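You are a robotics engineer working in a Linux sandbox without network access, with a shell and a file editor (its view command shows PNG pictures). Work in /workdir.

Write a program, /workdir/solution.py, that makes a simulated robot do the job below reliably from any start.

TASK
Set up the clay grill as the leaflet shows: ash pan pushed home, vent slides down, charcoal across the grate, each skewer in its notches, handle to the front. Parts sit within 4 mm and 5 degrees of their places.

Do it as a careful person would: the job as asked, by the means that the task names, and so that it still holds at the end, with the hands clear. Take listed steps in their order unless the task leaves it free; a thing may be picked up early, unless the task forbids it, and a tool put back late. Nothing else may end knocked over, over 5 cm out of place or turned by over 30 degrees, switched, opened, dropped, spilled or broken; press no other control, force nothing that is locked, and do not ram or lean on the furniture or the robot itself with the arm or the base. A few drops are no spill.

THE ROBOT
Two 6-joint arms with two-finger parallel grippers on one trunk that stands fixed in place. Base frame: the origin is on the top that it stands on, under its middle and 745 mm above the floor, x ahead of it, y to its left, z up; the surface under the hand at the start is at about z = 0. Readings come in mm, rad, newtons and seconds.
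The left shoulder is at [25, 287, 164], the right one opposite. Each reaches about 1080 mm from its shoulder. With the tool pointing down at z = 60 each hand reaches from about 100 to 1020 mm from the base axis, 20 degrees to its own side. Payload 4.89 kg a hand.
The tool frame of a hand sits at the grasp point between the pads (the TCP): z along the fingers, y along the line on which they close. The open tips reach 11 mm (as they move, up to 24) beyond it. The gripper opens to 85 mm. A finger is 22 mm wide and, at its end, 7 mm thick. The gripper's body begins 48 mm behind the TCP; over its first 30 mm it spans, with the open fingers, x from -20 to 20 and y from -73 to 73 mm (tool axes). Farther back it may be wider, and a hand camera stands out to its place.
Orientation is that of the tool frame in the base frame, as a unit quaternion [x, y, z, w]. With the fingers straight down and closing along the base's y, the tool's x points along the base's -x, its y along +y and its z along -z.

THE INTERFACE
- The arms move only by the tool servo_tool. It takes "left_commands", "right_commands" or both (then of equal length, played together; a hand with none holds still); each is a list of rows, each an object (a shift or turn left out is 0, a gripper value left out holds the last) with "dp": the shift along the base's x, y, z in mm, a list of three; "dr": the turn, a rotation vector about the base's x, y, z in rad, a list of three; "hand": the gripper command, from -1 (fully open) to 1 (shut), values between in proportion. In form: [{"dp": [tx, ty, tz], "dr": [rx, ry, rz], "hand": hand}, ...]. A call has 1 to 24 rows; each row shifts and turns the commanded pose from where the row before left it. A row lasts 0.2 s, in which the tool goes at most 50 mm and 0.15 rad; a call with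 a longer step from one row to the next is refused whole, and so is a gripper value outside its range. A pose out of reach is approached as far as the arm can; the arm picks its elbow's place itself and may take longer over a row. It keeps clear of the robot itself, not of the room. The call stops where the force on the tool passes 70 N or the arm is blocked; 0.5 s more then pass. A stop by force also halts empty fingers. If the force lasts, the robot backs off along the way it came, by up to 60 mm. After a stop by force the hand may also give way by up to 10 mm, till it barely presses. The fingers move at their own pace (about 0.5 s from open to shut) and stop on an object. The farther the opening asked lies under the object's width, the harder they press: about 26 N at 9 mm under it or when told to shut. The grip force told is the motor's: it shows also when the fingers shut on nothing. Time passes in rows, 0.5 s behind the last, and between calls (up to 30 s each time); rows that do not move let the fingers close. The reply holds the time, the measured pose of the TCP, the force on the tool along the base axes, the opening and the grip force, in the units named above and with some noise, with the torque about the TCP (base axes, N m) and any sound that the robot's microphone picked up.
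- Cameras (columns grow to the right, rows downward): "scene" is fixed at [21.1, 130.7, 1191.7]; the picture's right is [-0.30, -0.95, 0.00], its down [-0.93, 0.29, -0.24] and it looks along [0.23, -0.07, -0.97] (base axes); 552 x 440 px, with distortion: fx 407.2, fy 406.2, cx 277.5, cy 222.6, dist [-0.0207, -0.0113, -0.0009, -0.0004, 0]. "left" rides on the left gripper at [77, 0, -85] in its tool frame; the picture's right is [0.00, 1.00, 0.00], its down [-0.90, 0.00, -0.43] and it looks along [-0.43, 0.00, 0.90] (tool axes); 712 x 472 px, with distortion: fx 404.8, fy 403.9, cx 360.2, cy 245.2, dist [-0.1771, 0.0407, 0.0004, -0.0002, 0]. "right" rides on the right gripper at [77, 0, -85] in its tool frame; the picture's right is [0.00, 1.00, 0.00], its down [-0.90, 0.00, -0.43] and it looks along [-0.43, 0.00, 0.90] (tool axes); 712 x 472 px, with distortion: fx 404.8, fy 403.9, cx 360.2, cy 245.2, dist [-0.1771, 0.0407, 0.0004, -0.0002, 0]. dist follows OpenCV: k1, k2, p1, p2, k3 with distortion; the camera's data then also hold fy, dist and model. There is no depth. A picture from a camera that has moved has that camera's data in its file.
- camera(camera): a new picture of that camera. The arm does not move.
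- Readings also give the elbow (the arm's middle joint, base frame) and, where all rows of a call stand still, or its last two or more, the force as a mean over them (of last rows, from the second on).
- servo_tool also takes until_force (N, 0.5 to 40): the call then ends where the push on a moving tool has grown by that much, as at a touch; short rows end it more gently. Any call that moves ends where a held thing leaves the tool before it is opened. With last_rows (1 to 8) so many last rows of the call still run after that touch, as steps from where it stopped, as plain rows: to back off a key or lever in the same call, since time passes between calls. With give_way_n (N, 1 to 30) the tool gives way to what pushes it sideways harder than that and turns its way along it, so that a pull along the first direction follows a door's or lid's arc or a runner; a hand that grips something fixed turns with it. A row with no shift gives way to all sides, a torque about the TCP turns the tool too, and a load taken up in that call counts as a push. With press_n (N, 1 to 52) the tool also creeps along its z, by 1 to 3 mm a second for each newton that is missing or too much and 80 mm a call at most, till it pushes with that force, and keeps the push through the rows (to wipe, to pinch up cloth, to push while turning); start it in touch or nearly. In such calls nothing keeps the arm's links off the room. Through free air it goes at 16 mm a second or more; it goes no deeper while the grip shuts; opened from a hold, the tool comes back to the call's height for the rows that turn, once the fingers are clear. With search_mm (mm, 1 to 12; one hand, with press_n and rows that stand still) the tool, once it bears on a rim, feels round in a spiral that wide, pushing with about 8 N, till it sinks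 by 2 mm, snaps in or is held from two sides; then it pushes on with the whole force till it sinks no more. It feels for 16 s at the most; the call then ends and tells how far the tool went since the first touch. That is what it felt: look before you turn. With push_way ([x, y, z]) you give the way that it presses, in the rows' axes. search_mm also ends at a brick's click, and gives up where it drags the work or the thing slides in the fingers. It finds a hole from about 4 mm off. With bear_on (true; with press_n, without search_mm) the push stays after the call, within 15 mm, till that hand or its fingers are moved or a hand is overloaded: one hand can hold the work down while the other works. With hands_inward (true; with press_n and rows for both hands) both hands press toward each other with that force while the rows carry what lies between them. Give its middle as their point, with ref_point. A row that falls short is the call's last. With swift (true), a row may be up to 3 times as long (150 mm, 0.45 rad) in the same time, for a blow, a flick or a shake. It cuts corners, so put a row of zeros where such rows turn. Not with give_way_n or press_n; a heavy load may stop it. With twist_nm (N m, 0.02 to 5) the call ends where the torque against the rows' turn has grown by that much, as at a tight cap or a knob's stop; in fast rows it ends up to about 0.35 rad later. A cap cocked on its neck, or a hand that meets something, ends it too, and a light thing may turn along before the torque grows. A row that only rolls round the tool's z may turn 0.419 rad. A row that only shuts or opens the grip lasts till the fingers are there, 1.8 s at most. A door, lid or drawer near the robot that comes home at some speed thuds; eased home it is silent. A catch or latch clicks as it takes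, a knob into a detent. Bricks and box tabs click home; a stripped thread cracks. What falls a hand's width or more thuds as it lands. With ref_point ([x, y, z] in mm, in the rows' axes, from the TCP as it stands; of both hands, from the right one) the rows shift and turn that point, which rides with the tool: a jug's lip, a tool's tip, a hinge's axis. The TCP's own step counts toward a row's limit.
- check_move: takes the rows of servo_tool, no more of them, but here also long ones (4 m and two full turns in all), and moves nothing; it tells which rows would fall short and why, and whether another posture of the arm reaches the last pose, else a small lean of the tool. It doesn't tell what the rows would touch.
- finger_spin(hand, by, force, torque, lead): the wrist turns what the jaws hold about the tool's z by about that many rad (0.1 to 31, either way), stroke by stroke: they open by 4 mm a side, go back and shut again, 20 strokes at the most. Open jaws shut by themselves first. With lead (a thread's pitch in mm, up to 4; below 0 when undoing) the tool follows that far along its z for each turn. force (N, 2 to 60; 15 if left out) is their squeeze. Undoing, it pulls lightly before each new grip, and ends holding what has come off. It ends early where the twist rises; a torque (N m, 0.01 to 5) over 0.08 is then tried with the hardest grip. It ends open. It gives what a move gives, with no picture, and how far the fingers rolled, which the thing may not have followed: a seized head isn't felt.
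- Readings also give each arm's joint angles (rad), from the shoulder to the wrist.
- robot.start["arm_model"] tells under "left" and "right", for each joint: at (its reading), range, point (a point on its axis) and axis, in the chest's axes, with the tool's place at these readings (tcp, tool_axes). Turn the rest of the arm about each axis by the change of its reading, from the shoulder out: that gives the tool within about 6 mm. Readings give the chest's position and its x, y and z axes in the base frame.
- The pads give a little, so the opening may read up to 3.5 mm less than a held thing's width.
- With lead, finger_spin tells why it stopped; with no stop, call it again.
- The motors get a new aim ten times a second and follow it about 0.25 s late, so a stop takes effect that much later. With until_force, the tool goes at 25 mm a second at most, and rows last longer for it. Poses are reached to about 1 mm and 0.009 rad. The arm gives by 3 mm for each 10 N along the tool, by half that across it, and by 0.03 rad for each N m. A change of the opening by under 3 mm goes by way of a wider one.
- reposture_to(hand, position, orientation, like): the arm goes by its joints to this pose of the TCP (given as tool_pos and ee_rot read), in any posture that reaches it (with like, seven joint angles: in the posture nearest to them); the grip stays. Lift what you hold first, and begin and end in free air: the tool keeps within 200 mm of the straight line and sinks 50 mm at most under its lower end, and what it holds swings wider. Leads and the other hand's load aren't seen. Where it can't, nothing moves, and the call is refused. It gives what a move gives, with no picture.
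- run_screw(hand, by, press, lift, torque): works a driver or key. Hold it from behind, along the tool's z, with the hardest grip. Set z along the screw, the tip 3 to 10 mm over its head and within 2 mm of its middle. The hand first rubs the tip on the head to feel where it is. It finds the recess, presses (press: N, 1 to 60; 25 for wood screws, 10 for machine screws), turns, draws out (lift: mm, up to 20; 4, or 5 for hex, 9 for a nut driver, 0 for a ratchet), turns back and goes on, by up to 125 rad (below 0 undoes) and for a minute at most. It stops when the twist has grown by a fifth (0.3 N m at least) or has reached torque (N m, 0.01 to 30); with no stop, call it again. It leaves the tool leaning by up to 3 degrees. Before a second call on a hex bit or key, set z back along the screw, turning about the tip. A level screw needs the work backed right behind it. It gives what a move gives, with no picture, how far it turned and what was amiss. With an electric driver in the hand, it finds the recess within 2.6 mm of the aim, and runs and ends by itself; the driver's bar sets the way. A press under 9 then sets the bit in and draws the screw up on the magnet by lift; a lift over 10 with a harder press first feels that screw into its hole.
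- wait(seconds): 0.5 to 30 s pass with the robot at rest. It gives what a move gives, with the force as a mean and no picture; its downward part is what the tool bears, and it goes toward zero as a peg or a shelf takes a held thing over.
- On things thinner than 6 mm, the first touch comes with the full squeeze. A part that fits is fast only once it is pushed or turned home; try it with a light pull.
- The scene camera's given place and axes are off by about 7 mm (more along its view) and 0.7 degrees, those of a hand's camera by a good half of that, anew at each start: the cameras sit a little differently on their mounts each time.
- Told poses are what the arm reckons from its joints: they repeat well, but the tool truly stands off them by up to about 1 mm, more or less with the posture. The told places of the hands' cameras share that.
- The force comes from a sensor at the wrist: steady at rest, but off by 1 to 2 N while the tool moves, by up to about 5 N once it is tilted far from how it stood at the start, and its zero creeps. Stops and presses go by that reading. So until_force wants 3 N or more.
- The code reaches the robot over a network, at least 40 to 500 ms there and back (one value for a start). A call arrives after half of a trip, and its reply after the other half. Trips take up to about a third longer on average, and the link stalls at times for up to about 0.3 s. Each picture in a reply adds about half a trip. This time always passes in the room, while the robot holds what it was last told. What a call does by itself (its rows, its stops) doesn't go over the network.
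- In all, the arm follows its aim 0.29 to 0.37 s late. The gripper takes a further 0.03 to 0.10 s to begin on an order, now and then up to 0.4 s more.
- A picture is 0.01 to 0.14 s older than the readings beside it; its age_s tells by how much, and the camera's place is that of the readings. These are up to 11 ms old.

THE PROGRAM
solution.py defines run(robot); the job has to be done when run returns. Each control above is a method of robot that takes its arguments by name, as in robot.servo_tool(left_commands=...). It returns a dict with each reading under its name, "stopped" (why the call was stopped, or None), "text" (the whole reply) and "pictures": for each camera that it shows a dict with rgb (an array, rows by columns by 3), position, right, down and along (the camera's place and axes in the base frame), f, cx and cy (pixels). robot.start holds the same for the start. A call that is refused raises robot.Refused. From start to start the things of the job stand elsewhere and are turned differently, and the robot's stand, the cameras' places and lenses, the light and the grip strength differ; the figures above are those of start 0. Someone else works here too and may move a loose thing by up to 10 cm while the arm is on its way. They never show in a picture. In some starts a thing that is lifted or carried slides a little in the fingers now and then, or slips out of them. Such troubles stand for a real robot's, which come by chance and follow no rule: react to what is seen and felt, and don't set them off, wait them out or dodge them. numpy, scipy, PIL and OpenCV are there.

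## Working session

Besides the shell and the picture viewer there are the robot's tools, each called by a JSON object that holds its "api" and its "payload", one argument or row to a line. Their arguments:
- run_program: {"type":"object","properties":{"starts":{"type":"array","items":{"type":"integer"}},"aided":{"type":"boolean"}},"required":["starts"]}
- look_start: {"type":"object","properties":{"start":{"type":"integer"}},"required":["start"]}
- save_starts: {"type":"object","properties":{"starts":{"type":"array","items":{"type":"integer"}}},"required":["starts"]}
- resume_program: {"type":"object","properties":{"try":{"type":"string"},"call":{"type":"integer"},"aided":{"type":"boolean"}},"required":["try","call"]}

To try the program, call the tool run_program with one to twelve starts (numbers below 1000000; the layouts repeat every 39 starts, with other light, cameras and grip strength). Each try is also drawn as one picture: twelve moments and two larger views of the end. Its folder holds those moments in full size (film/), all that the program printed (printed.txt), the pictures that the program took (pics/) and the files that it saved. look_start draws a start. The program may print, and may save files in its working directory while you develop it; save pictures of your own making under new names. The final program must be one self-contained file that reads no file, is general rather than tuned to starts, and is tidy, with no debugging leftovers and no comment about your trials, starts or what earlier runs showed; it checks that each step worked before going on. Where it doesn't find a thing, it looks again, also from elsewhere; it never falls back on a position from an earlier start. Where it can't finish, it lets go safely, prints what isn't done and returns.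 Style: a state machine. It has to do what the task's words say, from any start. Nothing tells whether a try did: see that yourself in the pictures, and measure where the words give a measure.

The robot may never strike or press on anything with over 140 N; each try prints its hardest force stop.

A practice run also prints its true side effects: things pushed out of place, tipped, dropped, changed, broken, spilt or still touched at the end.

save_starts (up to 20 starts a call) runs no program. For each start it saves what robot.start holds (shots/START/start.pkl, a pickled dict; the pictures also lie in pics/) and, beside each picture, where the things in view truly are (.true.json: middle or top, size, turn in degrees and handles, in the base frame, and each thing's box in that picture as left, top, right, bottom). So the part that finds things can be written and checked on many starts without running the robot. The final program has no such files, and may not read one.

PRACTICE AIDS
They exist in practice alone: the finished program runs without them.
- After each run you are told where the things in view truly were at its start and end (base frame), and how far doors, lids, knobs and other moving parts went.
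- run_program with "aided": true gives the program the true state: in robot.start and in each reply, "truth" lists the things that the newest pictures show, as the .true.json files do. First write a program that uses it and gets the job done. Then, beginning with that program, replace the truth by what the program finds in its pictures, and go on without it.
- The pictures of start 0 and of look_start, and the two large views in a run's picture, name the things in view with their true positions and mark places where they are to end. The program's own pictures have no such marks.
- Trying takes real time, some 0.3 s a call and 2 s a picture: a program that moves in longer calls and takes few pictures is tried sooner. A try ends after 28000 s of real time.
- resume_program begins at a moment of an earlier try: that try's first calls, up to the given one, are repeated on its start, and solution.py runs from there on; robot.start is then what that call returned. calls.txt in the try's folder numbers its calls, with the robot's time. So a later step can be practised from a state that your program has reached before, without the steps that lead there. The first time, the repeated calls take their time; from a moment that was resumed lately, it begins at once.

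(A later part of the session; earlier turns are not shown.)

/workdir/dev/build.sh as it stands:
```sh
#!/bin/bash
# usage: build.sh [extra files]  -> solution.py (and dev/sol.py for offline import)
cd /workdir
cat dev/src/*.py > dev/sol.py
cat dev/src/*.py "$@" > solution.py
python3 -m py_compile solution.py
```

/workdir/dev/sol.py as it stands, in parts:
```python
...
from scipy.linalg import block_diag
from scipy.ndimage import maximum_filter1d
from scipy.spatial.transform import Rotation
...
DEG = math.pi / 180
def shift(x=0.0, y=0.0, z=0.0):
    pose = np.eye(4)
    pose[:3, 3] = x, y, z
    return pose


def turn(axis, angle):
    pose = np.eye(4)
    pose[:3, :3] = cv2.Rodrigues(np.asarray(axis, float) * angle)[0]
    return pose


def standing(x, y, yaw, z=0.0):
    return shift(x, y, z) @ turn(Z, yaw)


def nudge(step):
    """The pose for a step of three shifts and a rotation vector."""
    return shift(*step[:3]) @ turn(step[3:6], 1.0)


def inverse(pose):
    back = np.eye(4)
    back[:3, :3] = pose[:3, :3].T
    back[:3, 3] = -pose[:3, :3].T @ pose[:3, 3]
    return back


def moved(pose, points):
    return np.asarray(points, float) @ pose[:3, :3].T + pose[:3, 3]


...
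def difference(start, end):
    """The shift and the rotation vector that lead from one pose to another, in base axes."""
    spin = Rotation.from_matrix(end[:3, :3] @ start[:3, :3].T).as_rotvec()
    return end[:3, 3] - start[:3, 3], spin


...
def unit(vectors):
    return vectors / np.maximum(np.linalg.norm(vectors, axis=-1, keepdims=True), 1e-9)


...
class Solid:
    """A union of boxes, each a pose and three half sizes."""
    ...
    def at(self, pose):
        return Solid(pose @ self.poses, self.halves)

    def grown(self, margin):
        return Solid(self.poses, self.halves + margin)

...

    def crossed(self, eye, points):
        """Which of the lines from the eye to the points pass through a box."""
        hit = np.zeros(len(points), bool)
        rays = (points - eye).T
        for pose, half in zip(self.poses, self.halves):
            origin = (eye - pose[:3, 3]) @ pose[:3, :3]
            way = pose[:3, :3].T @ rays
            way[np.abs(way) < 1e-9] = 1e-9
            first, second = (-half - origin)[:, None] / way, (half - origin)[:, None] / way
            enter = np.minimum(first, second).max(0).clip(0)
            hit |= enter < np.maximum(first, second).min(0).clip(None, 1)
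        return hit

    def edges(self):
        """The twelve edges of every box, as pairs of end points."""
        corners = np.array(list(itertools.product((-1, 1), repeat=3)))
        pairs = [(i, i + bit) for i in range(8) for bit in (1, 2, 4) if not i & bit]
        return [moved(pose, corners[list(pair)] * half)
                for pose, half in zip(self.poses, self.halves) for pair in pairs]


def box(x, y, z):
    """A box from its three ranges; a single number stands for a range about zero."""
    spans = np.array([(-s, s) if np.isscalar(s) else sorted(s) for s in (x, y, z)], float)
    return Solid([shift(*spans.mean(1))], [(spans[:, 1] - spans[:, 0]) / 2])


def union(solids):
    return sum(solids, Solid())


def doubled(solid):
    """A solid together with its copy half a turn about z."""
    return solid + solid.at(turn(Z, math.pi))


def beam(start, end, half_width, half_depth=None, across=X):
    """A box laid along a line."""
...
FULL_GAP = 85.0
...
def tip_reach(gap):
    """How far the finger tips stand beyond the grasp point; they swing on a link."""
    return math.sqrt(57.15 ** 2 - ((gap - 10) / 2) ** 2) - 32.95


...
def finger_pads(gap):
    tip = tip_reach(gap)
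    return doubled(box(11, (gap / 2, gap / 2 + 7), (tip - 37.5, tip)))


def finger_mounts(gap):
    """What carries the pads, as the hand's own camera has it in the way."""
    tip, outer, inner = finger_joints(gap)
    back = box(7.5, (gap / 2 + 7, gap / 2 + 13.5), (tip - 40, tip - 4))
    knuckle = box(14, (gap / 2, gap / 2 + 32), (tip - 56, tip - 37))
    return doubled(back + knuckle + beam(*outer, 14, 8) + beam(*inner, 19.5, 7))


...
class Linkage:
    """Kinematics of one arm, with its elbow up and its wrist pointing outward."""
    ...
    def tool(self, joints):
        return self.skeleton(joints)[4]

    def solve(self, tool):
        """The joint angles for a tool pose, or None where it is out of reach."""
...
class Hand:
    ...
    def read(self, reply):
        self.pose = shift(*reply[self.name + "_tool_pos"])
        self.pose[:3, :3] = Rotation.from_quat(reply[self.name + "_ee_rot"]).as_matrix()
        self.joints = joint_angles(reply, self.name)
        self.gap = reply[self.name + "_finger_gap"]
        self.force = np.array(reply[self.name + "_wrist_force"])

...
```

View /workdir/dev/a.png

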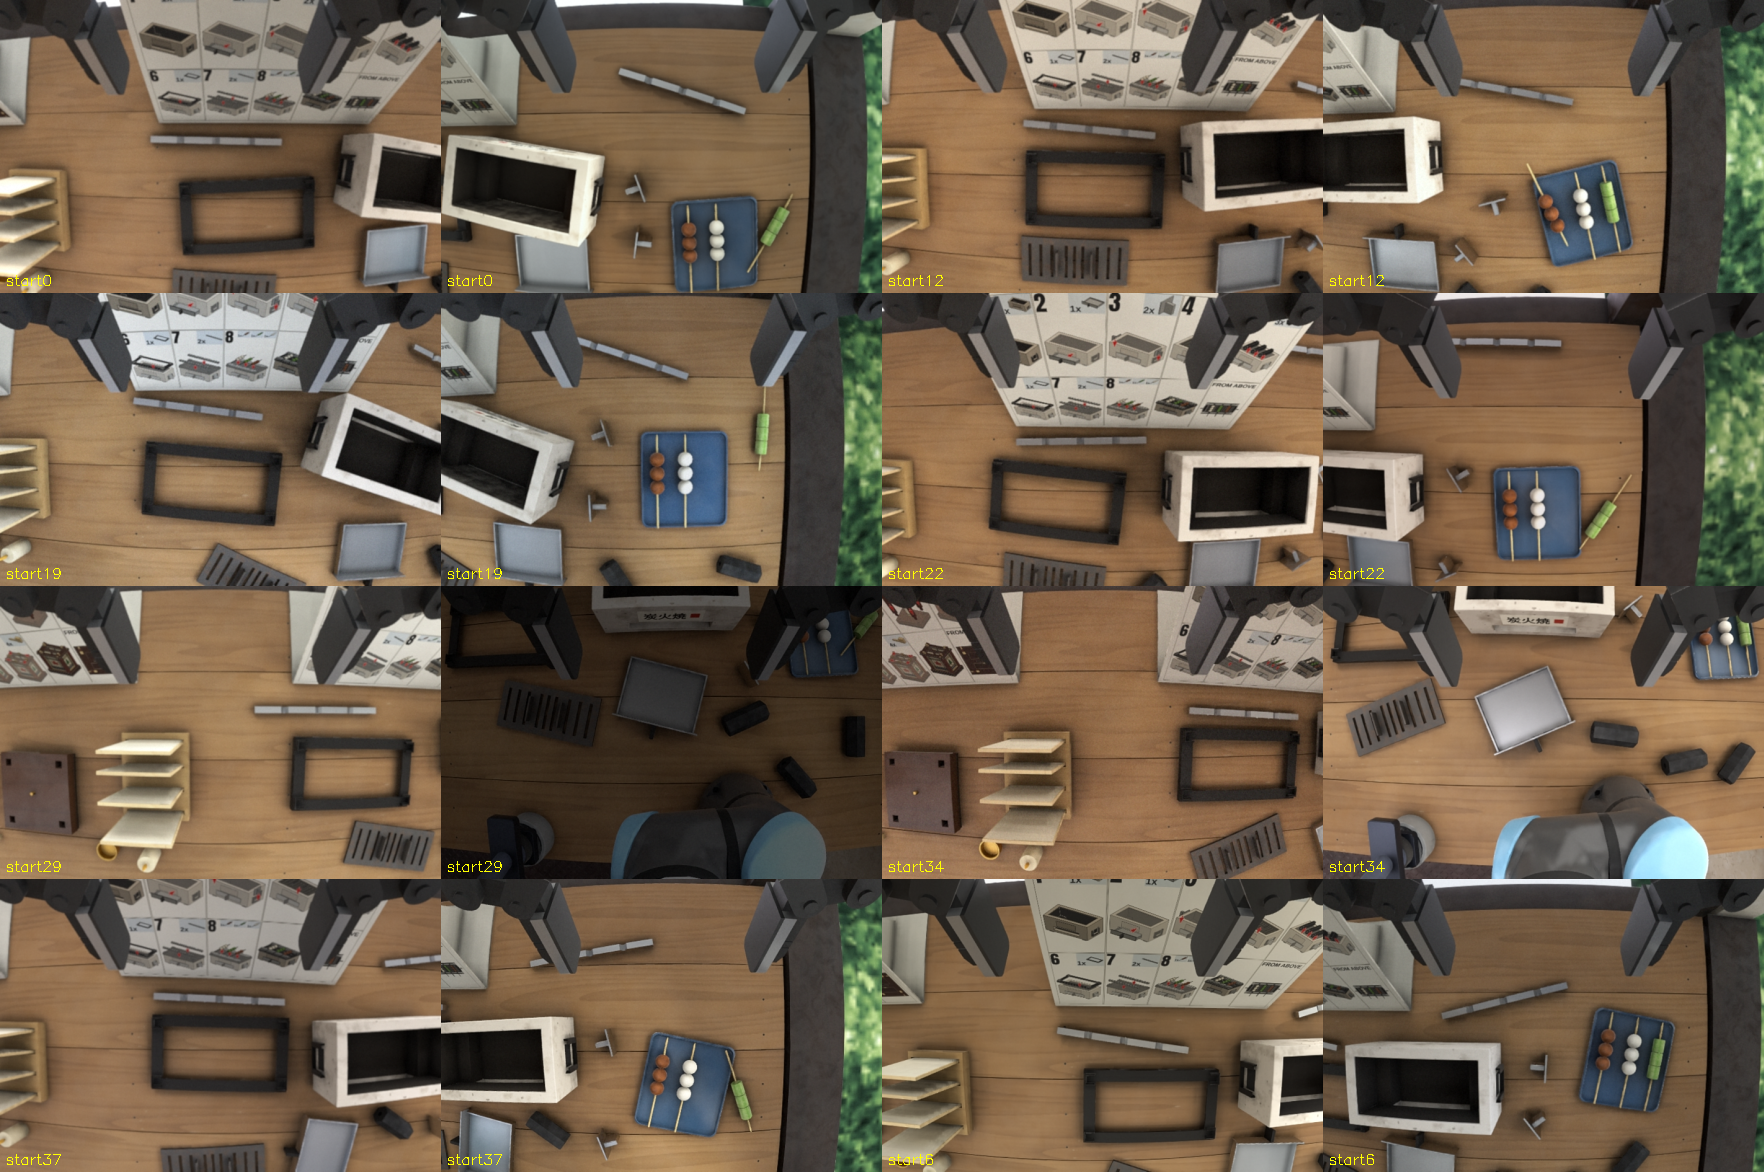

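```bash
cd /workdir
cat > dev/c1.py <<'E'
import pickle,glob
from sol import *
np.set_printoptions(precision=2,suppress=True,linewidth=170)
CAMERA_MOUNT=shift(76.7,0,-84.4)@turn(Y,-math.asin(0.4302))@turn(Z,math.pi/2)
pts={'clay grill':[('white',(60,58,115)),('inside',(0,0,115))],'ash pan':[('pan',(0,10,2)),('ptab',(0,-60,27))],'fire grate':[('grate',(55,0,6)),('grate',(0,41,6))],'charcoal log':[('log',(0,0,36))],'rim frame':[('frame',(0,60,15))],'notched bar':[('bar',(33,0,16))],'vent slide':[('slide',(2,0,33))],
'dumpling skewer':[('dump',(0,16.5,26))],'leek skewer':[('leek',(0,16.5,22))],'meatball skewer':[('meat',(0,16.5,26))],'square dish':[('dish',(26,-50,5))],'leaflet':[('leaf',(0,-92,6))]}
res={};woods=[]
for f in sorted(glob.glob('../runs/011*/survey.pkl')):
    d=pickle.load(open(f,'rb'))
    for p in d['pics']:
        if p['tag']!='survey':continue
        q=p['pic'];im=cv2.GaussianBlur(q['rgb'].astype(np.float32),(0,0),1)
        l=np.log(im+4);F=np.dstack([l.mean(2),l[...,0]-l[...,2],l[...,1]-(l[...,0]+l[...,2])/2])
        m=(F[...,1]>0.3)&(abs(F[...,2])<0.2);m[320:]=0
        w=np.median(F[m],axis=0);woods.append([*w,*np.percentile(F[m][:,1],[5,95]),*np.percentile(F[m][:,0],[5,95])]);woods[-1][3:5]-=w[1];woods[-1][5:]-=w[0]
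        C=np.c_[q['right'],q['down'],q['along']]
        for t in d['truth']:
            for n,pt in pts.get(t['name'],[]):
                P=moved(standing(*t['centre'][:2],t['yaw']*DEG),pt);c=(P-q['position'])@C
                x,y=c[:2]/c[2];r=x*x+y*y
                if r>0.3: continue
                k=1-.1771*r+.0407*r*r;u,v=404.8*x*k+360.2,404*y*k+245.2
                if 0<v<300: res.setdefault(n,[]).append(F[int(v+.5),int(u+.5)]-w)
print(np.percentile(woods,[0,10,50,90,100],axis=0))
for n,v in res.items(): print(n.ljust(7),len(v),*[np.percentile(np.array(v)[:,i],[3,15,50,85,97]) for i in range(3)])
E
cd dev; python3 c1.py
```

```text
[[ 3.68  0.51  0.02 -0.31  0.04 -1.67  0.1 ]
 [ 4.56  0.52  0.03 -0.26  0.04 -0.92  0.12]
 [ 4.68  0.59  0.04 -0.11  0.05 -0.53  0.16]
 [ 4.81  0.66  0.06 -0.07  0.07 -0.42  0.23]
 [ 4.93  0.68  0.06 -0.05  0.08 -0.31  0.25]]
white   7 [0.68 0.7  0.72 0.8  0.81] [-0.5  -0.49 -0.49 -0.46 -0.45] [-0.04 -0.03 -0.03 -0.02 -0.02]
inside  6 [-1.64 -1.54 -1.46 -1.35 -1.3 ] [-0.39 -0.37 -0.34 -0.3  -0.29] [-0.05 -0.05 -0.03 -0.01  0.01]
leaf    7 [0.02 0.09 0.22 0.37 0.39] [-0.49 -0.48 -0.45 -0.43 -0.43] [-0.03 -0.03 -0.02 -0.01 -0.01]
pan     14 [0.07 0.21 0.26 0.36 0.39] [-0.66 -0.64 -0.6  -0.56 -0.55] [-0.06 -0.06 -0.05 -0.04 -0.03]
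ptab    11 [-1.06 -1.   -0.82 -0.77 -0.67] [-0.48 -0.48 -0.37 -0.32 -0.23] [-0.08 -0.07 -0.05 -0.04 -0.04]
grate   27 [-0.49 -0.39 -0.31 -0.22 -0.15] [-0.55 -0.54 -0.51 -0.48 -0.39] [-0.06 -0.06 -0.04 -0.04 -0.03]
log     34 [-0.98 -0.94 -0.77 -0.67  0.11] [-0.91 -0.65 -0.62 -0.58 -0.58] [-0.08 -0.06 -0.05 -0.03  0.  ]
frame   9 [-1.01 -0.97 -0.87 -0.82 -0.79] [-0.52 -0.52 -0.51 -0.48 -0.47] [-0.06 -0.05 -0.04 -0.04 -0.03]
bar     13 [-0.04  0.14  0.27  0.43  0.48] [-0.6  -0.58 -0.56 -0.52 -0.47] [-0.06 -0.05 -0.04 -0.03 -0.03]
leek    13 [0.1  0.18 0.25 0.34 0.38] [-0.27 -0.25 -0.24 -0.19 -0.19] [0.25 0.29 0.33 0.37 0.41]
dish    10 [-0.27 -0.25 -0.2  -0.06 -0.  ] [-1.18 -1.16 -1.05 -0.98 -0.95] [-0.06 -0.04 -0.04 -0.03 -0.02]
slide   21 [-0.31  0.05  0.24  0.37  0.46] [-0.66 -0.6  -0.57 -0.49 -0.18] [-0.06 -0.06 -0.05 -0.04 -0.03]
dump    9 [0.7  0.71 0.78 0.8  0.83] [-0.59 -0.57 -0.52 -0.5  -0.47] [-0.04 -0.03 -0.02 -0.02 -0.02]
meat    9 [-0.3  -0.26 -0.15 -0.09 -0.07] [0.2  0.21 0.27 0.34 0.36] [-0.08 -0.08 -0.07 -0.07 -0.06]
```

```bash
cd /workdir; python3 - <<'E'
p='dev/src/10_geometry.py';s=open(p).read()
a=s.index("    def crossed(self");b=s.index("    def edges(self)")
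s=s[:a]+'''    def crossed(self, eye, points, length=1.0):
        """Which lines from the eye to the points, times a length, pass through a box."""
        rays = (points - eye).T
        hit = np.zeros(len(points), bool)
        for pose, half in zip(self.poses, self.halves):
            origin = (eye - pose[:3, 3]) @ pose[:3, :3]
            scale = 1 / (pose[:3, :3].T @ rays + 1e-9)
            first, second = (-half - origin)[:, None] * scale, (half - origin)[:, None] * scale
            enter = np.minimum(first, second).max(0).clip(0)
            hit |= enter < np.maximum(first, second).min(0).clip(None, length)
        return hit

'''+s[b:]
s=s.replace('''    def edges(self):''','''    def skin(self, spacing):
        """Points all over the outside."""
        points = []
        for pose, half in zip(self.poses, self.halves):
            ticks = [np.linspace(-h, h, math.ceil(2 * h / spacing) + 1) for h in half]
            points.append(moved(pose, list(itertools.product(*ticks))))
        points = np.vstack(points)
        return points[self.distance(points) > -0.1]

    def edges(self):''')
open(p,'w').write(s)
E
cat > dev/src/20_shapes.py <<'E'


# --------------------------------------------------------------------------- the things' shapes

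# Ranges of brightness, redness and greenness, as logarithms and against the table's wood.
TINTS = {
    "white": ((0.45, 9), (-0.8, -0.35), (-0.15, 0.1)),
    "paper": ((-0.2, 0.8), (-0.7, -0.3), (-0.15, 0.1)),
    "steel": ((-0.3, 0.8), (-0.8, -0.42), (-0.15, 0.1)),
    "iron": ((-0.7, -0.05), (-0.8, -0.33), (-0.15, 0.1)),
    "black": ((-9, -0.6), (-1.0, -0.22), (-0.2, 0.1)),
    "blue": ((-0.8, 0.5), (-9, -0.85), (-0.2, 0.1)),
    "green": ((-0.3, 9), (-0.6, 0.0), (0.19, 9)),
    "brown": ((-0.7, 0.3), (0.19, 9), (-0.3, 0.0)),
    "wood": ((-0.55, 0.4), (-0.15, 0.15), (-0.08, 0.08)),
}
TINT_BLUR = np.array([0.2, 0.15, 0.08])


def loop(points):
    return list(zip(points, points[1:] + points[:1]))


def tops(solid):
    """The edges round the top faces of a solid's boxes."""
    return [edge for i, edge in enumerate(solid.edges()) if i % 12 in (3, 4, 8, 10)]


def marks(edges, spacing, weight=1.0, radius=0.0, outline_only=False):
    """Rows of point, direction, length stood for, weight, signed radius and the outline flag."""
    rows = []
    for start, end in np.array(edges, float).reshape(-1, 2, 3):
        length = np.linalg.norm(end - start)
        count = max(1, round(length / spacing) - 1)
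        rows += [[*(start + (end - start) * (i + 1) / (count + 1)), *unit(end - start),
                  length / (count + 1), weight, radius, outline_only] for i in range(count)]
    return np.array(rows).reshape(-1, 10)


def rod_marks(start, end, radius, spacing):
    return np.vstack([marks([(start, end)], spacing, radius=side * radius) for side in (-1, 1)])


def ball_marks(centre, radius):
    return np.array([[*centre, math.sin(a), math.cos(a), 0, 3, 1, side * radius, False]
                     for a in np.linspace(-1, 1, 9) for side in (-1, 1)])


class Shape:
    """A kind of thing: its bulk, the edges that pictures show of it and its look from above.

    The look is a height and a list of tint, weight and the boxes that have that tint.
    """

    def __init__(self, name, solid, look, creases=(), outline=1.0, spacing=4.0, extra=(),
                 height=0.0, symmetry=1):
        self.name, self.solid, self.look, self.height = name, solid, look, height
        self.turns = [turn(Z, 2 * math.pi * i / symmetry) for i in range(symmetry)]
        rows = [marks(creases, spacing), *extra]
        if outline:
            rows.append(marks(solid.edges(), spacing, outline, outline_only=True))
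        self.marks = np.vstack(rows)
        self.core = solid.grown(-0.4)
        points = solid.skin(11.0)
        self.balls = np.c_[points, np.zeros(len(points))]
        self.radius = np.linalg.norm(points[:, :2], axis=1).max()

    def edges_seen(self, eye):
        """The rows of the marks that an eye sees, with round things brought to their outline."""
        rows = self.marks.copy()
        aside = unit(np.cross(rows[:, 3:6], rows[:, :3] - eye))
        rows[:, :3] += rows[:, 8:9] * aside
        keep = (rows[:, 8] != 0) | ~self.core.crossed(eye, rows[:, :3])
        unsure = keep & (rows[:, 9] > 0)
        left, right = (self.solid.crossed(eye, rows[unsure, :3] + side * aside[unsure], 9.0)
                       for side in (-0.3, 0.3))
        keep[unsure] = left != right
        return rows[keep]


def ring(outer_x, outer_y, inner_x, inner_y, z):
    return doubled(box(outer_x, (inner_y, outer_y), z) + box((inner_x, outer_x), inner_y, z))


def make_grill():
    walls = ring(125, 67.5, 107, 49.5, (12, 115))
    inside = box(107, 49.5, (12, 28)) + doubled(box((77, 107), 49.5, (28, 60)))
    rails = doubled(box((125, 133), 30, (26.5, 70)))
    rim = tops(box(125, 67.5, (0, 115)) + box(107, 49.5, (0, 115)))
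    look = 115, [("white", 0.7, ring(125, 67.5, 107, 49.5, 1)), ("black", 0.3, box(100, 42, 1))]
    return Shape("grill", walls + inside + rails, look, rim, outline=0, symmetry=2)


def make_leaflet():
    foot, top, back = (0, -96.5, 0), (0, 96.5, 265), (0, 96.5, 0)
    solid = beam(foot, top, 210, 1) + beam(foot, back, 210, 1) + beam(top, back, 210, 1)
    face = loop([(-210, -96.5, 0), (210, -96.5, 0), (210, 96.5, 265), (-210, 96.5, 265)])
    look = 12, [("paper", 1, box(210, (-96.5, -70), 1)), ("wood", 0.6, box(210, (-118, -104), 1))]
    return Shape("leaflet", solid, look, face, outline=0, spacing=8)


def make_dish():
    solid = box(80, 90, (0, 5)) + ring(82.5, 92.5, 77, 87, (0, 11))
    sides = [edge for sign in (-1, 1) for edge in (((82.5 * sign, -78, 10), (82.5 * sign, 78, 10)),
                                                  ((-68, 92.5 * sign, 10), (68, 92.5 * sign, 10)))]
    return Shape("dish", solid, (8, [("blue", 1, box(80, 90, 1))]), sides, outline=0, symmetry=2)


def make_pan():
    tray, front = box(75, (-46, 72), (0, 16)), box(80, (-48, -46), (0, 30))
    tab = box(4, (-72, -48), (5, 27))
    walls = [box((73, 75), (-46, 72), (0, 16)), box((-75, -73), (-46, 72), (0, 16)),
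             box(75, (70, 72), (0, 16)), box(75, (-46, 72), (0, 2))]
    rim = loop([(-75, -46, 16), (-75, 72, 16), (75, 72, 16), (75, -46, 16)])[:3]
    look = 16, [("steel", 0.85, tray), ("black", 0.15, tab)]
    return Shape("ash pan", union(walls) + front + tab, look, rim + tops(front), outline=0.4, spacing=3)


def make_slide():
    plate, tab = box((-15, -12), 25, (0, 44)), box((-12, 15), 5, (9, 33))
    look = 36, [("steel", 1, tab + box((-15.5, -11.5), 25, 1))]
    return Shape("vent slide", plate + tab, look, tops(plate + tab), outline=0.35, spacing=2)


def make_grate():
    plate, ribs = box(105, 48, (0, 6)), doubled(box((35, 38.5), 24.5, (6, 22)))
    slots = union(box((x - 2.6, x + 2.6), 33.5, (0, 6)) for x in (-88, -66, -44, -16, 0, 16, 44, 66, 88))
    return Shape("grate", plate + ribs, (6, [("iron", 1, plate)]), tops(slots), symmetry=2)


def make_log():
    solid = union(box(10.3, 42, 17.8).at(turn(Y, i * math.pi / 3)) for i in range(3))
    return Shape("log", solid, (20, [("black", 1, box(20, 42, 1))]), spacing=3, height=17.8, symmetry=2)


def make_frame():
    plate = ring(129, 71.5, 107, 49.5, (12, 15))
    skirt = ring(129, 71.5, 126.5, 69, (0, 12))
    pockets = union(box((108, 127), (y - 9.6, y + 9.6), (15, 25)) for y in (-55, 55))
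    look = 12, [("black", 1, plate)]
    return Shape("rim frame", plate + skirt + doubled(pockets), look, symmetry=2)


def make_bar():
    ticks = -123, -72.7, -59.3, -6.7, 6.7, 59.3, 72.7, 123
    teeth = union(box(ticks[i:i + 2], 6, (9, 16)) for i in range(0, 8, 2))
    look = 16, [("steel", 1, box(123, 6, 1))]
    return Shape("notched bar", box(123, 6, (0, 9)) + teeth, look, tops(teeth), outline=0.3,
                 spacing=2.5, symmetry=2)


def make_skewer(name, tint, radius, beaded):
    food = box(radius, 39, radius)
    rows = [rod_marks((0, -105, 0), (0, -41, 0), 2, 3), rod_marks((0, 41, 0), (0, 64, 0), 2, 3),
            marks([((-2, -105, 0), (2, -105, 0))], 1)]
    if beaded:
        rows += [ball_marks((0, y, 0), radius) for y in (-26, 0, 26)]
        plan = union(box(*sizes, 1).at(shift(y=y)) for y in (-26, 0, 26) for sizes in ((12, 6), (7, 12)))
    else:
        ends = [((-7, y, 7), (7, y, 7)) for y in (-39, 39)]
        rows += [rod_marks((0, -39, 0), (0, 39, 0), radius, 3), marks(ends, 2)]
        plan = food
    solid = food.grown([-1, 0, -1]) + box(2, (-105, 72), 2)
    return Shape(name + " skewer", solid, (radius + 4, [(tint, 1, plan)]), outline=0, extra=rows,
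                 height=radius)


GRILL, LEAFLET, DISH, PAN, SLIDE = make_grill(), make_leaflet(), make_dish(), make_pan(), make_slide()
GRATE, LOG, FRAME, BAR = make_grate(), make_log(), make_frame(), make_bar()
DUMPLING = make_skewer("dumpling", "white", 13, True)
LEEK = make_skewer("leek", "green", 11, False)
MEATBALL = make_skewer("meatball", "brown", 13, True)
E
cat > dev/src/50_vision.py <<'E'


# ------------------------------------------------------------------------------------- seeing

CAMERA_MOUNT = shift(76.7, 0, -84.4) @ turn(Y, -math.asin(0.4302)) @ turn(Z, math.pi / 2)


class Placed:
    """A thing with its pose: in the base frame or, while a hand holds it, in the tool frame."""

    def __init__(self, shape, pose, held=False):
        self.shape, self.pose, self.held = shape, pose, held

    def solid(self):
        return self.shape.solid.at(self.pose)

    def pivot(self):
        """The frame in which the pose is corrected."""
        return np.eye(4) if self.held else shift(*self.pose[:3, 3])

    def correct(self, step):
        self.pose = self.pivot() @ nudge(step) @ inverse(self.pivot()) @ self.pose


class View:
    """A picture of a hand camera, with what of the robot stood in its way."""

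    def __init__(self, picture, position, mount, gap, arms):
        self.rgb = cv2.GaussianBlur(picture["rgb"].astype(np.float32), (0, 0), 0.6)
        self.focus, self.centre = (picture["f"], picture["fy"]), (picture["cx"], picture["cy"])
        self.bend = picture["dist"][:4]
        axes = Rotation.from_matrix(np.c_[picture["right"], picture["down"], picture["along"]])
        self.tool = shift(*position)
        self.tool[:3, :3] = axes.as_matrix() @ CAMERA_MOUNT[:3, :3].T
        self.mount, self.gap = mount, gap
        self.fingers = (finger_pads(gap) + finger_mounts(gap)).at(self.tool)
        self.arms = arms
        self.colours = None

    def camera(self):
        return self.tool @ self.mount.pose

    def eye(self):
        return self.camera()[:3, 3]

    def project(self, points):
        """The pixels of points, and which of them lie in the picture."""
        local = moved(inverse(self.camera()), points)
        x, y = local[:, :2].T / np.maximum(local[:, 2], 1.0)
        k1, k2, p1, p2 = self.bend
        square = x * x + y * y
        scale = 1 + k1 * square + k2 * square ** 2
        bent = np.c_[x * scale + 2 * p1 * x * y + p2 * (square + 2 * x * x),
                     y * scale + 2 * p2 * x * y + p1 * (square + 2 * y * y)]
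        pixels = bent * self.focus + self.centre
        size = np.array(self.rgb.shape[1::-1])
        return pixels, (local[:, 2] > 20) & (pixels > 3).all(1) & (pixels < size - 4).all(1)

    def hidden(self, points, solid):
        return (self.fingers.grown(1.5) + self.arms + solid).crossed(self.eye(), points)

    def colour_map(self):
        """Brightness, redness and greenness of each pixel against the table's wood."""
        if self.colours is None:
            level = np.log(self.rgb + 0.04 * np.percentile(self.rgb, 75))
            colours = level @ np.float32([[1 / 3, 1, -0.5], [1 / 3, 0, 1], [1 / 3, -1, -0.5]])
            some = colours[:300:3, ::3].reshape(-1, 3)
            warm = (some[:, 1] > 0.33) & (np.abs(some[:, 2]) < 0.2)
            self.colours = colours - np.median(some[warm] if warm.any() else some, axis=0)
        return self.colours


def sample(image, pixels):
    pixels = pixels.astype(np.float32)
    return cv2.remap(image, pixels[..., 0], pixels[..., 1], cv2.INTER_LINEAR,
                     borderMode=cv2.BORDER_REPLICATE)


def tinted(colours, tint):
    """How far colours are of a tint, from 0 to 1."""
    low, high = np.array(TINTS[tint]).T
    off = np.maximum(low - colours, colours - high) / TINT_BLUR
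    return (1 - off.max(-1)).clip(0, 1).astype(np.float32)


class Chart:
    """The pictures laid onto a level plane, each spot from the camera most nearly above it."""

    def __init__(self, views, area, height, cell, solid):
        (x0, x1), (y0, y1) = area
        self.cell = cell
        self.spots = np.dstack(np.meshgrid(np.arange(x0, x1, cell), np.arange(y0, y1, cell), [height]))
        size, thin = self.spots.shape[:2], max(1, round(7 / cell))
        coarse = self.spots[::thin, ::thin]
        self.colours, best = np.zeros((*size, 3), np.float32), np.zeros(size)
        for view in views:
            rays = coarse - view.eye()
            merit = -rays[..., 2] / np.linalg.norm(rays, axis=2) ** 2
            merit *= view.project(coarse.reshape(-1, 3))[1].reshape(merit.shape)
            merit[merit > 0] *= ~view.hidden(coarse[merit > 0], solid)
            merit = cv2.erode(merit, np.ones((2, 2)), anchor=(0, 0))
            merit = merit.repeat(thin, 0).repeat(thin, 1)[:size[0], :size[1]]
            better = merit > best
            pixels = np.zeros((*size, 2))
            pixels[better] = view.project(self.spots[better])[0]
            self.colours[better] = sample(view.colour_map(), pixels)[better]
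            best[better] = merit[better]
        self.seen = best > 0

    def share(self, tint):
        return np.where(self.seen, tinted(self.colours, tint), np.float32(0.25))

    def matches(self, look, symmetry, count):
        """The best places for a look, as pairs of score and pose."""
        reach = max(np.linalg.norm(np.array(solid.edges())[..., :2], axis=2).max() for *_, solid in look)
        ticks = np.arange(-math.ceil(reach / self.cell + 7), math.ceil(reach / self.cell + 8)) * self.cell
        plane = np.dstack(np.meshgrid(ticks, ticks, [0.0]))
        stencils = []
        for tint, weight, solid in look:
            flat = Solid(solid.poses, solid.halves + 999 * Z)
            distance = flat.distance(plane.reshape(-1, 3)).reshape(plane.shape[:2])
            inside = (0.5 - distance / self.cell).clip(0, 1)
            stencil = inside / inside.sum()
            if tint != "wood":
                around = (distance > 1.5 * self.cell) & (distance < 6 * self.cell)
                stencil -= around / around.sum()
            stencils.append((self.share(tint), (weight * stencil).astype(np.float32)))
        steps = math.ceil(2 * math.pi / symmetry * reach / (2.2 * self.cell))
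        best, yaws = np.full(self.seen.shape, -1, np.float32), np.zeros(self.seen.shape)
        middle = (len(ticks) // 2,) * 2
        for yaw in np.arange(steps) * 2 * math.pi / symmetry / steps:
            spin = cv2.getRotationMatrix2D(middle, -yaw / DEG, 1)
            score = sum(cv2.filter2D(share, -1, cv2.warpAffine(stencil, spin, stencil.shape))
                        for share, stencil in stencils)
            yaws[score > best] = yaw
            best = np.maximum(best, score)
        found = []
        for _ in range(count):
            row, column = np.unravel_index(best.argmax(), best.shape)
            found.append((float(best[row, column]), standing(*self.spots[row, column, :2], yaws[row, column])))
            cv2.circle(best, (int(column), int(row)), round(24 / self.cell), -1, -1)
        return found


class Trace:
    """How strong the picture's edges are across each edge mark of a thing, within a reach."""

    STEP = 0.5

    def __init__(self, view, thing, solid, spread):
        parent = view.tool if thing.held else np.eye(4)
        pose, eye = parent @ thing.pose, view.eye()
        rows = thing.shape.edges_seen(moved(inverse(pose), eye))
        points, ways = moved(pose, rows[:, :3]), rows[:, 3:6] @ pose[:3, :3].T
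        pixels, keep = view.project(points)
        if thing.shape is not PADS:
            keep[keep] = ~view.hidden(points[keep], Solid() if thing.held else solid)
        rows, points, ways, pixels = rows[keep], points[keep], ways[keep], pixels[keep]
        along = view.project(points + ways)[0] - pixels
        self.weights = rows[:, 7] * (np.linalg.norm(along, axis=1) * rows[:, 6] / 4).clip(0, 1)
        along = unit(along)
        across = along[:, ::-1] * (-1, 1)
        pull = np.stack([((view.project(points + 0.1 * axis)[0] - pixels) * across).sum(1) / 0.1
                         for axis in (X, Y, Z)], axis=1)
        self.slopes = {}
        for item, frame, sign in ((thing, parent @ thing.pivot(), 1), (view.mount, view.tool @ view.mount.pivot(), -1)):
            moments = np.cross(points - frame[:3, 3], pull)
            self.slopes[item] = sign * np.c_[pull @ frame[:3, :3], moments @ frame[:3, :3]]
        swing = np.linalg.norm(self.slopes[thing] * spread, axis=1).max(initial=0)
        self.reach = math.ceil(min(5 + 2.2 * swing, 90))
        self.pixels, self.across = pixels, across
        if len(points):
            self.measure(view.rgb, along)

    def measure(self, rgb, along):
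        offsets = np.arange(-self.reach - 1.5, self.reach + 1.6, self.STEP)
        line = self.pixels[:, None] + offsets[:, None] * self.across[:, None]
        profile = sum(sample(rgb, line + step * along[:, None]) for step in (-2.4, -1.2, 0, 1.2, 2.4)) / 5
        change = profile[:, 4:] - profile[:, :-4]
        level = uniform_filter1d(profile, 25, axis=1)[:, 2:-2] + 10
        shading = (change * unit(level)).sum(2)
        contrast = np.sqrt(shading ** 2 + 9 * ((change ** 2).sum(2) - shading ** 2).clip(0))
        before, middle, after = contrast[:, :-2], contrast[:, 1:-1], contrast[:, 2:]
        peak = (middle > before) & (middle >= after)
        fine = 0.5 * (before - after) / np.minimum(before - 2 * middle + after, -1e-6)
        self.places = offsets[3:-3] + self.STEP * fine * peak
        relative = middle / np.linalg.norm(level[:, 1:-1], axis=2)
        self.strength = peak * relative ** 2 / (relative ** 2 + 0.09 ** 2)

    def scores(self, offsets, blur):
        """The edge strength met by each column of offsets."""
        width = 2 * round(blur / self.STEP) + 1
        table = uniform_filter1d(maximum_filter1d(self.strength, width, axis=1), width, axis=1)
        table[:, [0, -1]] = table.mean(1, keepdims=True)
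        columns = ((offsets + self.reach) / self.STEP + 0.5).astype(int).clip(0, table.shape[1] - 1)
        return self.weights @ np.take_along_axis(table, columns, axis=1)

    def nearest(self, offsets, width):
        """For each mark, the way to the likeliest edge and how far it can be trusted."""
        misses = self.places - offsets[:, None]
        trust = self.strength * np.exp(-0.5 * (misses / width) ** 2)
        best = trust.argmax(1)[:, None]
        return (np.take_along_axis(table, best, axis=1)[:, 0] for table in (misses, trust))


def traces(views, thing, solid, spread=0.0):
    found = [Trace(view, thing, solid, spread) for view in views]
    return [trace for trace in found if trace.weights.sum() > 0.5]


def rough_fit(views, thing, solid, spread):
    """Moves a thing to where most of its edges are met, by a narrowing random search."""
    found = traces(views, thing, solid, spread)
    if not found:
        return
    random = np.random.default_rng(0)
    total = sum(trace.weights.sum() for trace in found)
    swing = max(trace.reach for trace in found) - 5
    best, scale = np.zeros((1, 6)), 1.1
    while True:
        steps = np.r_[best, best[random.integers(len(best), size=900)] + scale * random.normal(size=(900, 6))]
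        steps *= spread > 0
        blur = max(0.7, 0.11 * scale * swing)
        score = sum(trace.scores(trace.slopes[thing] @ (steps * spread).T, blur) for trace in found)
        best = steps[np.argsort(0.004 * (steps ** 2).sum(1) - score / total)[:25]]
        if scale * swing < 1.5:
            break
        scale *= 0.45
    thing.correct(best[0] * spread)


def fine_fit(sights, spreads, widths=(1.6, 1.0)):
    """Adjusts poses and camera mounts, each within its spread, till the edges match."""
    items = list(spreads)
    spread = np.concatenate([spreads[item] for item in items])
    done = np.zeros(len(spread))
    for width in widths:
        found = [trace for sight in sights for trace in traces(*sight)]
        slopes = [np.hstack([trace.slopes.get(item, np.zeros((len(trace.weights), 6))) for item in items])
                  * spread for trace in found]
        step = np.zeros(len(spread))
        for _ in range(5):
            stiffness, push = np.eye(len(spread)), -(done + step)
            for trace, slope in zip(found, slopes):
                misses, trust = trace.nearest(slope @ step, width)
                weighted = slope.T * trust * trace.weights
                stiffness, push = stiffness + weighted @ slope, push + weighted @ misses
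            step += np.linalg.solve(stiffness, push)
        done += step
        for item, part in zip(items, (step * spread).reshape(-1, 6)):
            item.correct(part)


def support(views, thing, solid):
    """The share of a thing's edges that the pictures bear out, and how many of them are in view."""
    met = total = 0.0
    for trace in traces(views, thing, solid):
        _, trust = trace.nearest(np.zeros(len(trace.weights)), 1.3)
        met += trace.weights @ (trust / 0.6).clip(0, 1)
        total += trace.weights.sum()
    return met / (total + 3), total


def spread_of(sideways, spin, rise=0.0, tilt=0.0):
    return np.array([sideways, sideways, rise, tilt * DEG, tilt * DEG, spin * DEG])


def locate(views, thing, solid, spread):
    """Fits one thing to the pictures and returns its support."""
    rough_fit(views, thing, solid, spread)
    fine_fit([(views, thing, solid)], {thing: spread})
    return support(views, thing, solid)[0]


def make_pads():
    tip, inner = tip_reach(FULL_GAP), FULL_GAP / 2
    lines = [((11, side * y, tip - 34), (11, side * y, tip - 5)) for side in (-1, 1) for y in (inner, inner + 7)]
    lines += [((-7, side * inner, tip), (7, side * inner, tip)) for side in (-1, 1)]
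    lines += [((-11, side * inner, tip - 30), (-11, side * inner, tip - 5)) for side in (-1, 1)]
    return Shape("finger pads", finger_pads(FULL_GAP), None, lines, outline=0, spacing=1.5)


PADS = make_pads()
E
sed -i 's/from scipy.ndimage import maximum_filter1d/from scipy.ndimage import maximum_filter1d, uniform_filter1d/' dev/src/10_geometry.py
cat > dev/vlib.py <<'E'
import pickle,glob,time,sys
from sol import *
np.set_printoptions(precision=2,suppress=True,linewidth=170)
NAMES={'clay grill':GRILL,'ash pan':PAN,'fire grate':GRATE,'charcoal log':LOG,'rim frame':FRAME,'notched bar':BAR,'vent slide':SLIDE,'dumpling skewer':DUMPLING,'leek skewer':LEEK,'meatball skewer':MEATBALL,'square dish':DISH,'leaflet':LEAFLET}
def true_pose(t):
    s=NAMES[t['name']];P=standing(*t['centre'][:2],t['yaw']*DEG,t['foot_top_z'][0]+s.height)
    return P@shift(y=16.5) if 'skewer' in t['name'] else P
def load(f):
    d=pickle.load(open(f,'rb'));K={h:Linkage(d['start'],h) for h in('left','right')}
    M={h:Placed(None,CAMERA_MOUNT) for h in K};V=[]
    for p in d['pics']:
        v=View(p['pic'],p['tool'][:3,3],M[p['hand']],p['gap'],union(K[h].solid(p['joints'][h]) for h in K)+box(45,45,(0,1200)))
        v.tag,v.hand=p['tag'],p['hand'];V.append(v)
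    T=[Placed(NAMES[t['name']],true_pose(t)) for t in d['truth'] if t['name'] in NAMES]
    return V,M,T
def overlay(v,things,sc=1.0,crop=None,gamma=0.7):
    im=v.rgb[:,:,::-1];im=(255*(im/np.percentile(im,99.5)).clip(0,1)**gamma).astype(np.uint8);im=cv2.resize(im,None,fx=sc,fy=sc,interpolation=cv2.INTER_CUBIC)
    for t in things:
        for tr in traces([v],t,union(o.solid() for o in things if o is not t and not o.held)):
            m,trust=tr.nearest(np.zeros(len(tr.weights)),1.3)
            for u,k in zip((tr.pixels+0.5)*sc-0.5,trust): cv2.circle(im,(int(round(u[0])),int(round(u[1]))),1 if sc>1.4 else 0,(0,255,0) if k>0.35 else (0,0,255),-1)
    im=im[::-1,::-1]
    if crop: im=im[int(crop[1]*sc):int(crop[3]*sc),int(crop[0]*sc):int(crop[2]*sc)]
    return im.copy()
def err(t,ref):
    best=None
    for S in t.shape.turns:
        d,r=difference(ref.pose,t.pose@S)
        if best is None or np.linalg.norm(r)<np.linalg.norm(best[1]): best=(d,r)
    return np.r_[best[0],best[1]/DEG]
E
cat > dev/v2.py <<'E'
from vlib import *
ims=[]
for f in sorted(glob.glob('../runs/011*/survey.pkl')):
    V,M,T=load(f);g0=[t for t in T if t.shape is GRILL][0]
    t0=time.time()
    ch=Chart(V,((150,750),(-600,500)),115,4,Solid());c=ch.matches(GRILL.look[1],2,2)
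    g=Placed(GRILL,c[0][1]);print(f,[round(x[0],2) for x in c],err(g,g0),round(time.time()-t0,1))
    for h in M:
        W=[v for v in V if v.hand==h];pads=Placed(PADS,np.eye(4),True);t0=time.time()
        rough_fit(W[:3],pads,Solid(),np.array([2.5,2.5,3,0,0,0]));M[h].correct(np.r_[-pads.pose[:3,3],0,0,0]);pads.pose=np.eye(4)
        a=M[h].pose[:3,3]-CAMERA_MOUNT[:3,3]
        g=Placed(GRILL,c[0][1]);rough_fit(W,g,Solid(),spread_of(4,2))
        fine_fit([(W,g,Solid()),(W[-1:],pads,Solid())],{g:spread_of(5,2,0.5),M[h]:spread_of(3,.4,3,.4)},(4,2.5,1.6,1,1))
        d,r=difference(CAMERA_MOUNT,M[h].pose)
        print('  ',h,a,d,r/DEG,'grill',err(g,g0),np.round(support(W,g,Solid()),2),np.round(support(W[-1:],pads,Solid()),2),round(time.time()-t0,1))
        if len(ims)<4: ims.append(overlay(W[-2],[g,pads],1.25))
cv2.imwrite('a.png',np.vstack([np.hstack(ims[:2]),np.hstack(ims[2:4])]))
E
dev/build.sh; cd dev; python3 v2.py
```

```text
../runs/011_start0/survey.pkl [0.76, 0.48] [-3.   -3.    0.    0.    0.    0.18] 0.4
   left [ 1.81 -2.22 -0.52] [ 1.63 -1.77 -0.72] [-0.03  0.1   0.3 ] grill [-1.18  0.26 -1.49  0.    0.    0.47] [  0.93 980.36] [  0.81 118.71] 0.2
   right [-2.08  3.07  5.35] [-1.28  2.4   6.89] [-0.37 -0.65 -0.17] grill [-1.36  1.38 -1.21  0.    0.    0.56] [  0.86 862.52] [  0.84 119.99] 0.2
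../runs/011_start12/survey.pkl [0.86, 0.51] [1.   2.   0.   0.   0.   3.29] 0.3
   left [-0.12 -2.93  3.89] [ 0.87 -2.87  4.68] [-0.24 -0.72  0.22] grill [ 0.3  -0.1  -0.85  0.    0.    0.21] [   0.96 1017.95] [  0.84 119.88] 0.2
   right [ 2.26  2.2  -2.86] [ 2.46  2.31 -2.6 ] [-0.16 -0.16  0.11] grill [ 0.09 -0.11 -1.09  0.    0.    0.35] [  0.92 739.7 ] [  0.83 117.89] 0.1
../runs/011_start19/survey.pkl [0.83, 0.51] [ 3.   -5.    0.    0.    0.   -0.41] 0.4
   left [ 1.17 -1.78 -3.12] [ 0.85 -2.49 -3.79] [-0.24  0.1  -0.2 ] grill [-0.22 -0.37 -0.91  0.    0.    0.24] [   0.97 1012.81] [  0.83 117.38] 0.2
   right [ 2.41  3.89 -0.2 ] [ 2.1  4.5 -1.1] [-0.17  0.1   0.41] grill [ 0.02  0.51 -0.88  0.    0.    0.45] [  0.93 762.6 ] [  0.92 118.55] 0.2
../runs/011_start22/survey.pkl [0.83, 0.48] [ 2.   -3.    0.    0.    0.   -0.76] 0.4
   left [ 2.54  1.48 -2.44] [ 2.63  1.01 -2.7 ] [-0.02 -0.04 -0.31] grill [-0.1  -1.64  0.11  0.    0.   -0.11] [   0.95 1174.56] [  0.83 117.87] 0.2
   right [-2.23  2.1  -3.55] [-2.18  2.33 -4.15] [ 0.16 -0.01 -0.1 ] grill [-0.2  -0.69 -0.57  0.    0.   -0.08] [  0.92 712.55] [  0.83 117.12] 0.1
../runs/011_start29/survey.pkl [0.83, 0.59] [ 2.   -6.    0.    0.    0.    0.76] 0.3
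   left [-0.93  4.33  0.56] [-1.48  3.83 -0.2 ] [-0.15  0.27 -0.17] grill [-0.81 -0.56 -0.4   0.    0.    0.47] [  0.95 335.52] [  0.9  118.88] 0.1
   right [ 3.66  2.83 -3.02] [ 4.21  3.04 -3.11] [ 0.13 -0.08 -0.11] grill [-0.11 -1.78 -0.01  0.    0.    0.38] [  0.97 171.52] [  0.74 117.6 ] 0.1
../runs/011_start34/survey.pkl [0.78, 0.6] [3.   0.   0.   0.   0.   0.24] 0.3
   left [4.84 1.28 0.06] [ 5.11  1.22 -0.43] [-0.19 -0.11  0.09] grill [ 0.05 -0.16 -0.74  0.    0.   -0.17] [  0.98 344.6 ] [  0.92 118.66] 0.1
   right [-0.94  2.97 -1.99] [-0.3   3.74 -2.11] [ 0.11 -0.24  0.24] grill [ 0.7  -1.    0.1   0.    0.   -0.32] [  0.87 156.23] [  0.57 118.11] 0.1
../runs/011_start37/survey.pkl [0.91, 0.52] [ 4.    1.    0.    0.    0.   -0.24] 0.3
   left [ 2.88 -1.8   0.45] [ 2.29 -1.98 -0.47] [ 0.1   0.46 -0.21] grill [-0.73  0.19 -0.61  0.    0.    0.49] [   0.93 1048.34] [  0.85 118.84] 0.2
   right [ 3.87  1.81 -2.99] [ 3.74  1.87 -3.83] [-0.31  0.09  0.25] grill [-0.76  0.43 -0.51  0.    0.    0.54] [  0.96 761.22] [  0.95 117.3 ] 0.1
../runs/011_start6/survey.pkl [0.87, 0.53] [0.   2.   0.   0.   0.   1.76] 0.3
   left [-5.44 -0.11  0.61] [-5.41  0.39  6.44] [0.09 0.14 0.12] grill [ 0.02 -0.23 -0.76  0.    0.    0.09] [  0.92 992.02] [  0.85 119.98] 0.2
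   right [ 2.18 -1.53 -2.88] [ 2.63 -1.49 -2.63] [ 0.05 -0.49 -0.04] grill [ 0.36 -0.88 -1.38  0.    0.    0.03] [  0.88 897.44] [  0.95 117.82] 0.2
```

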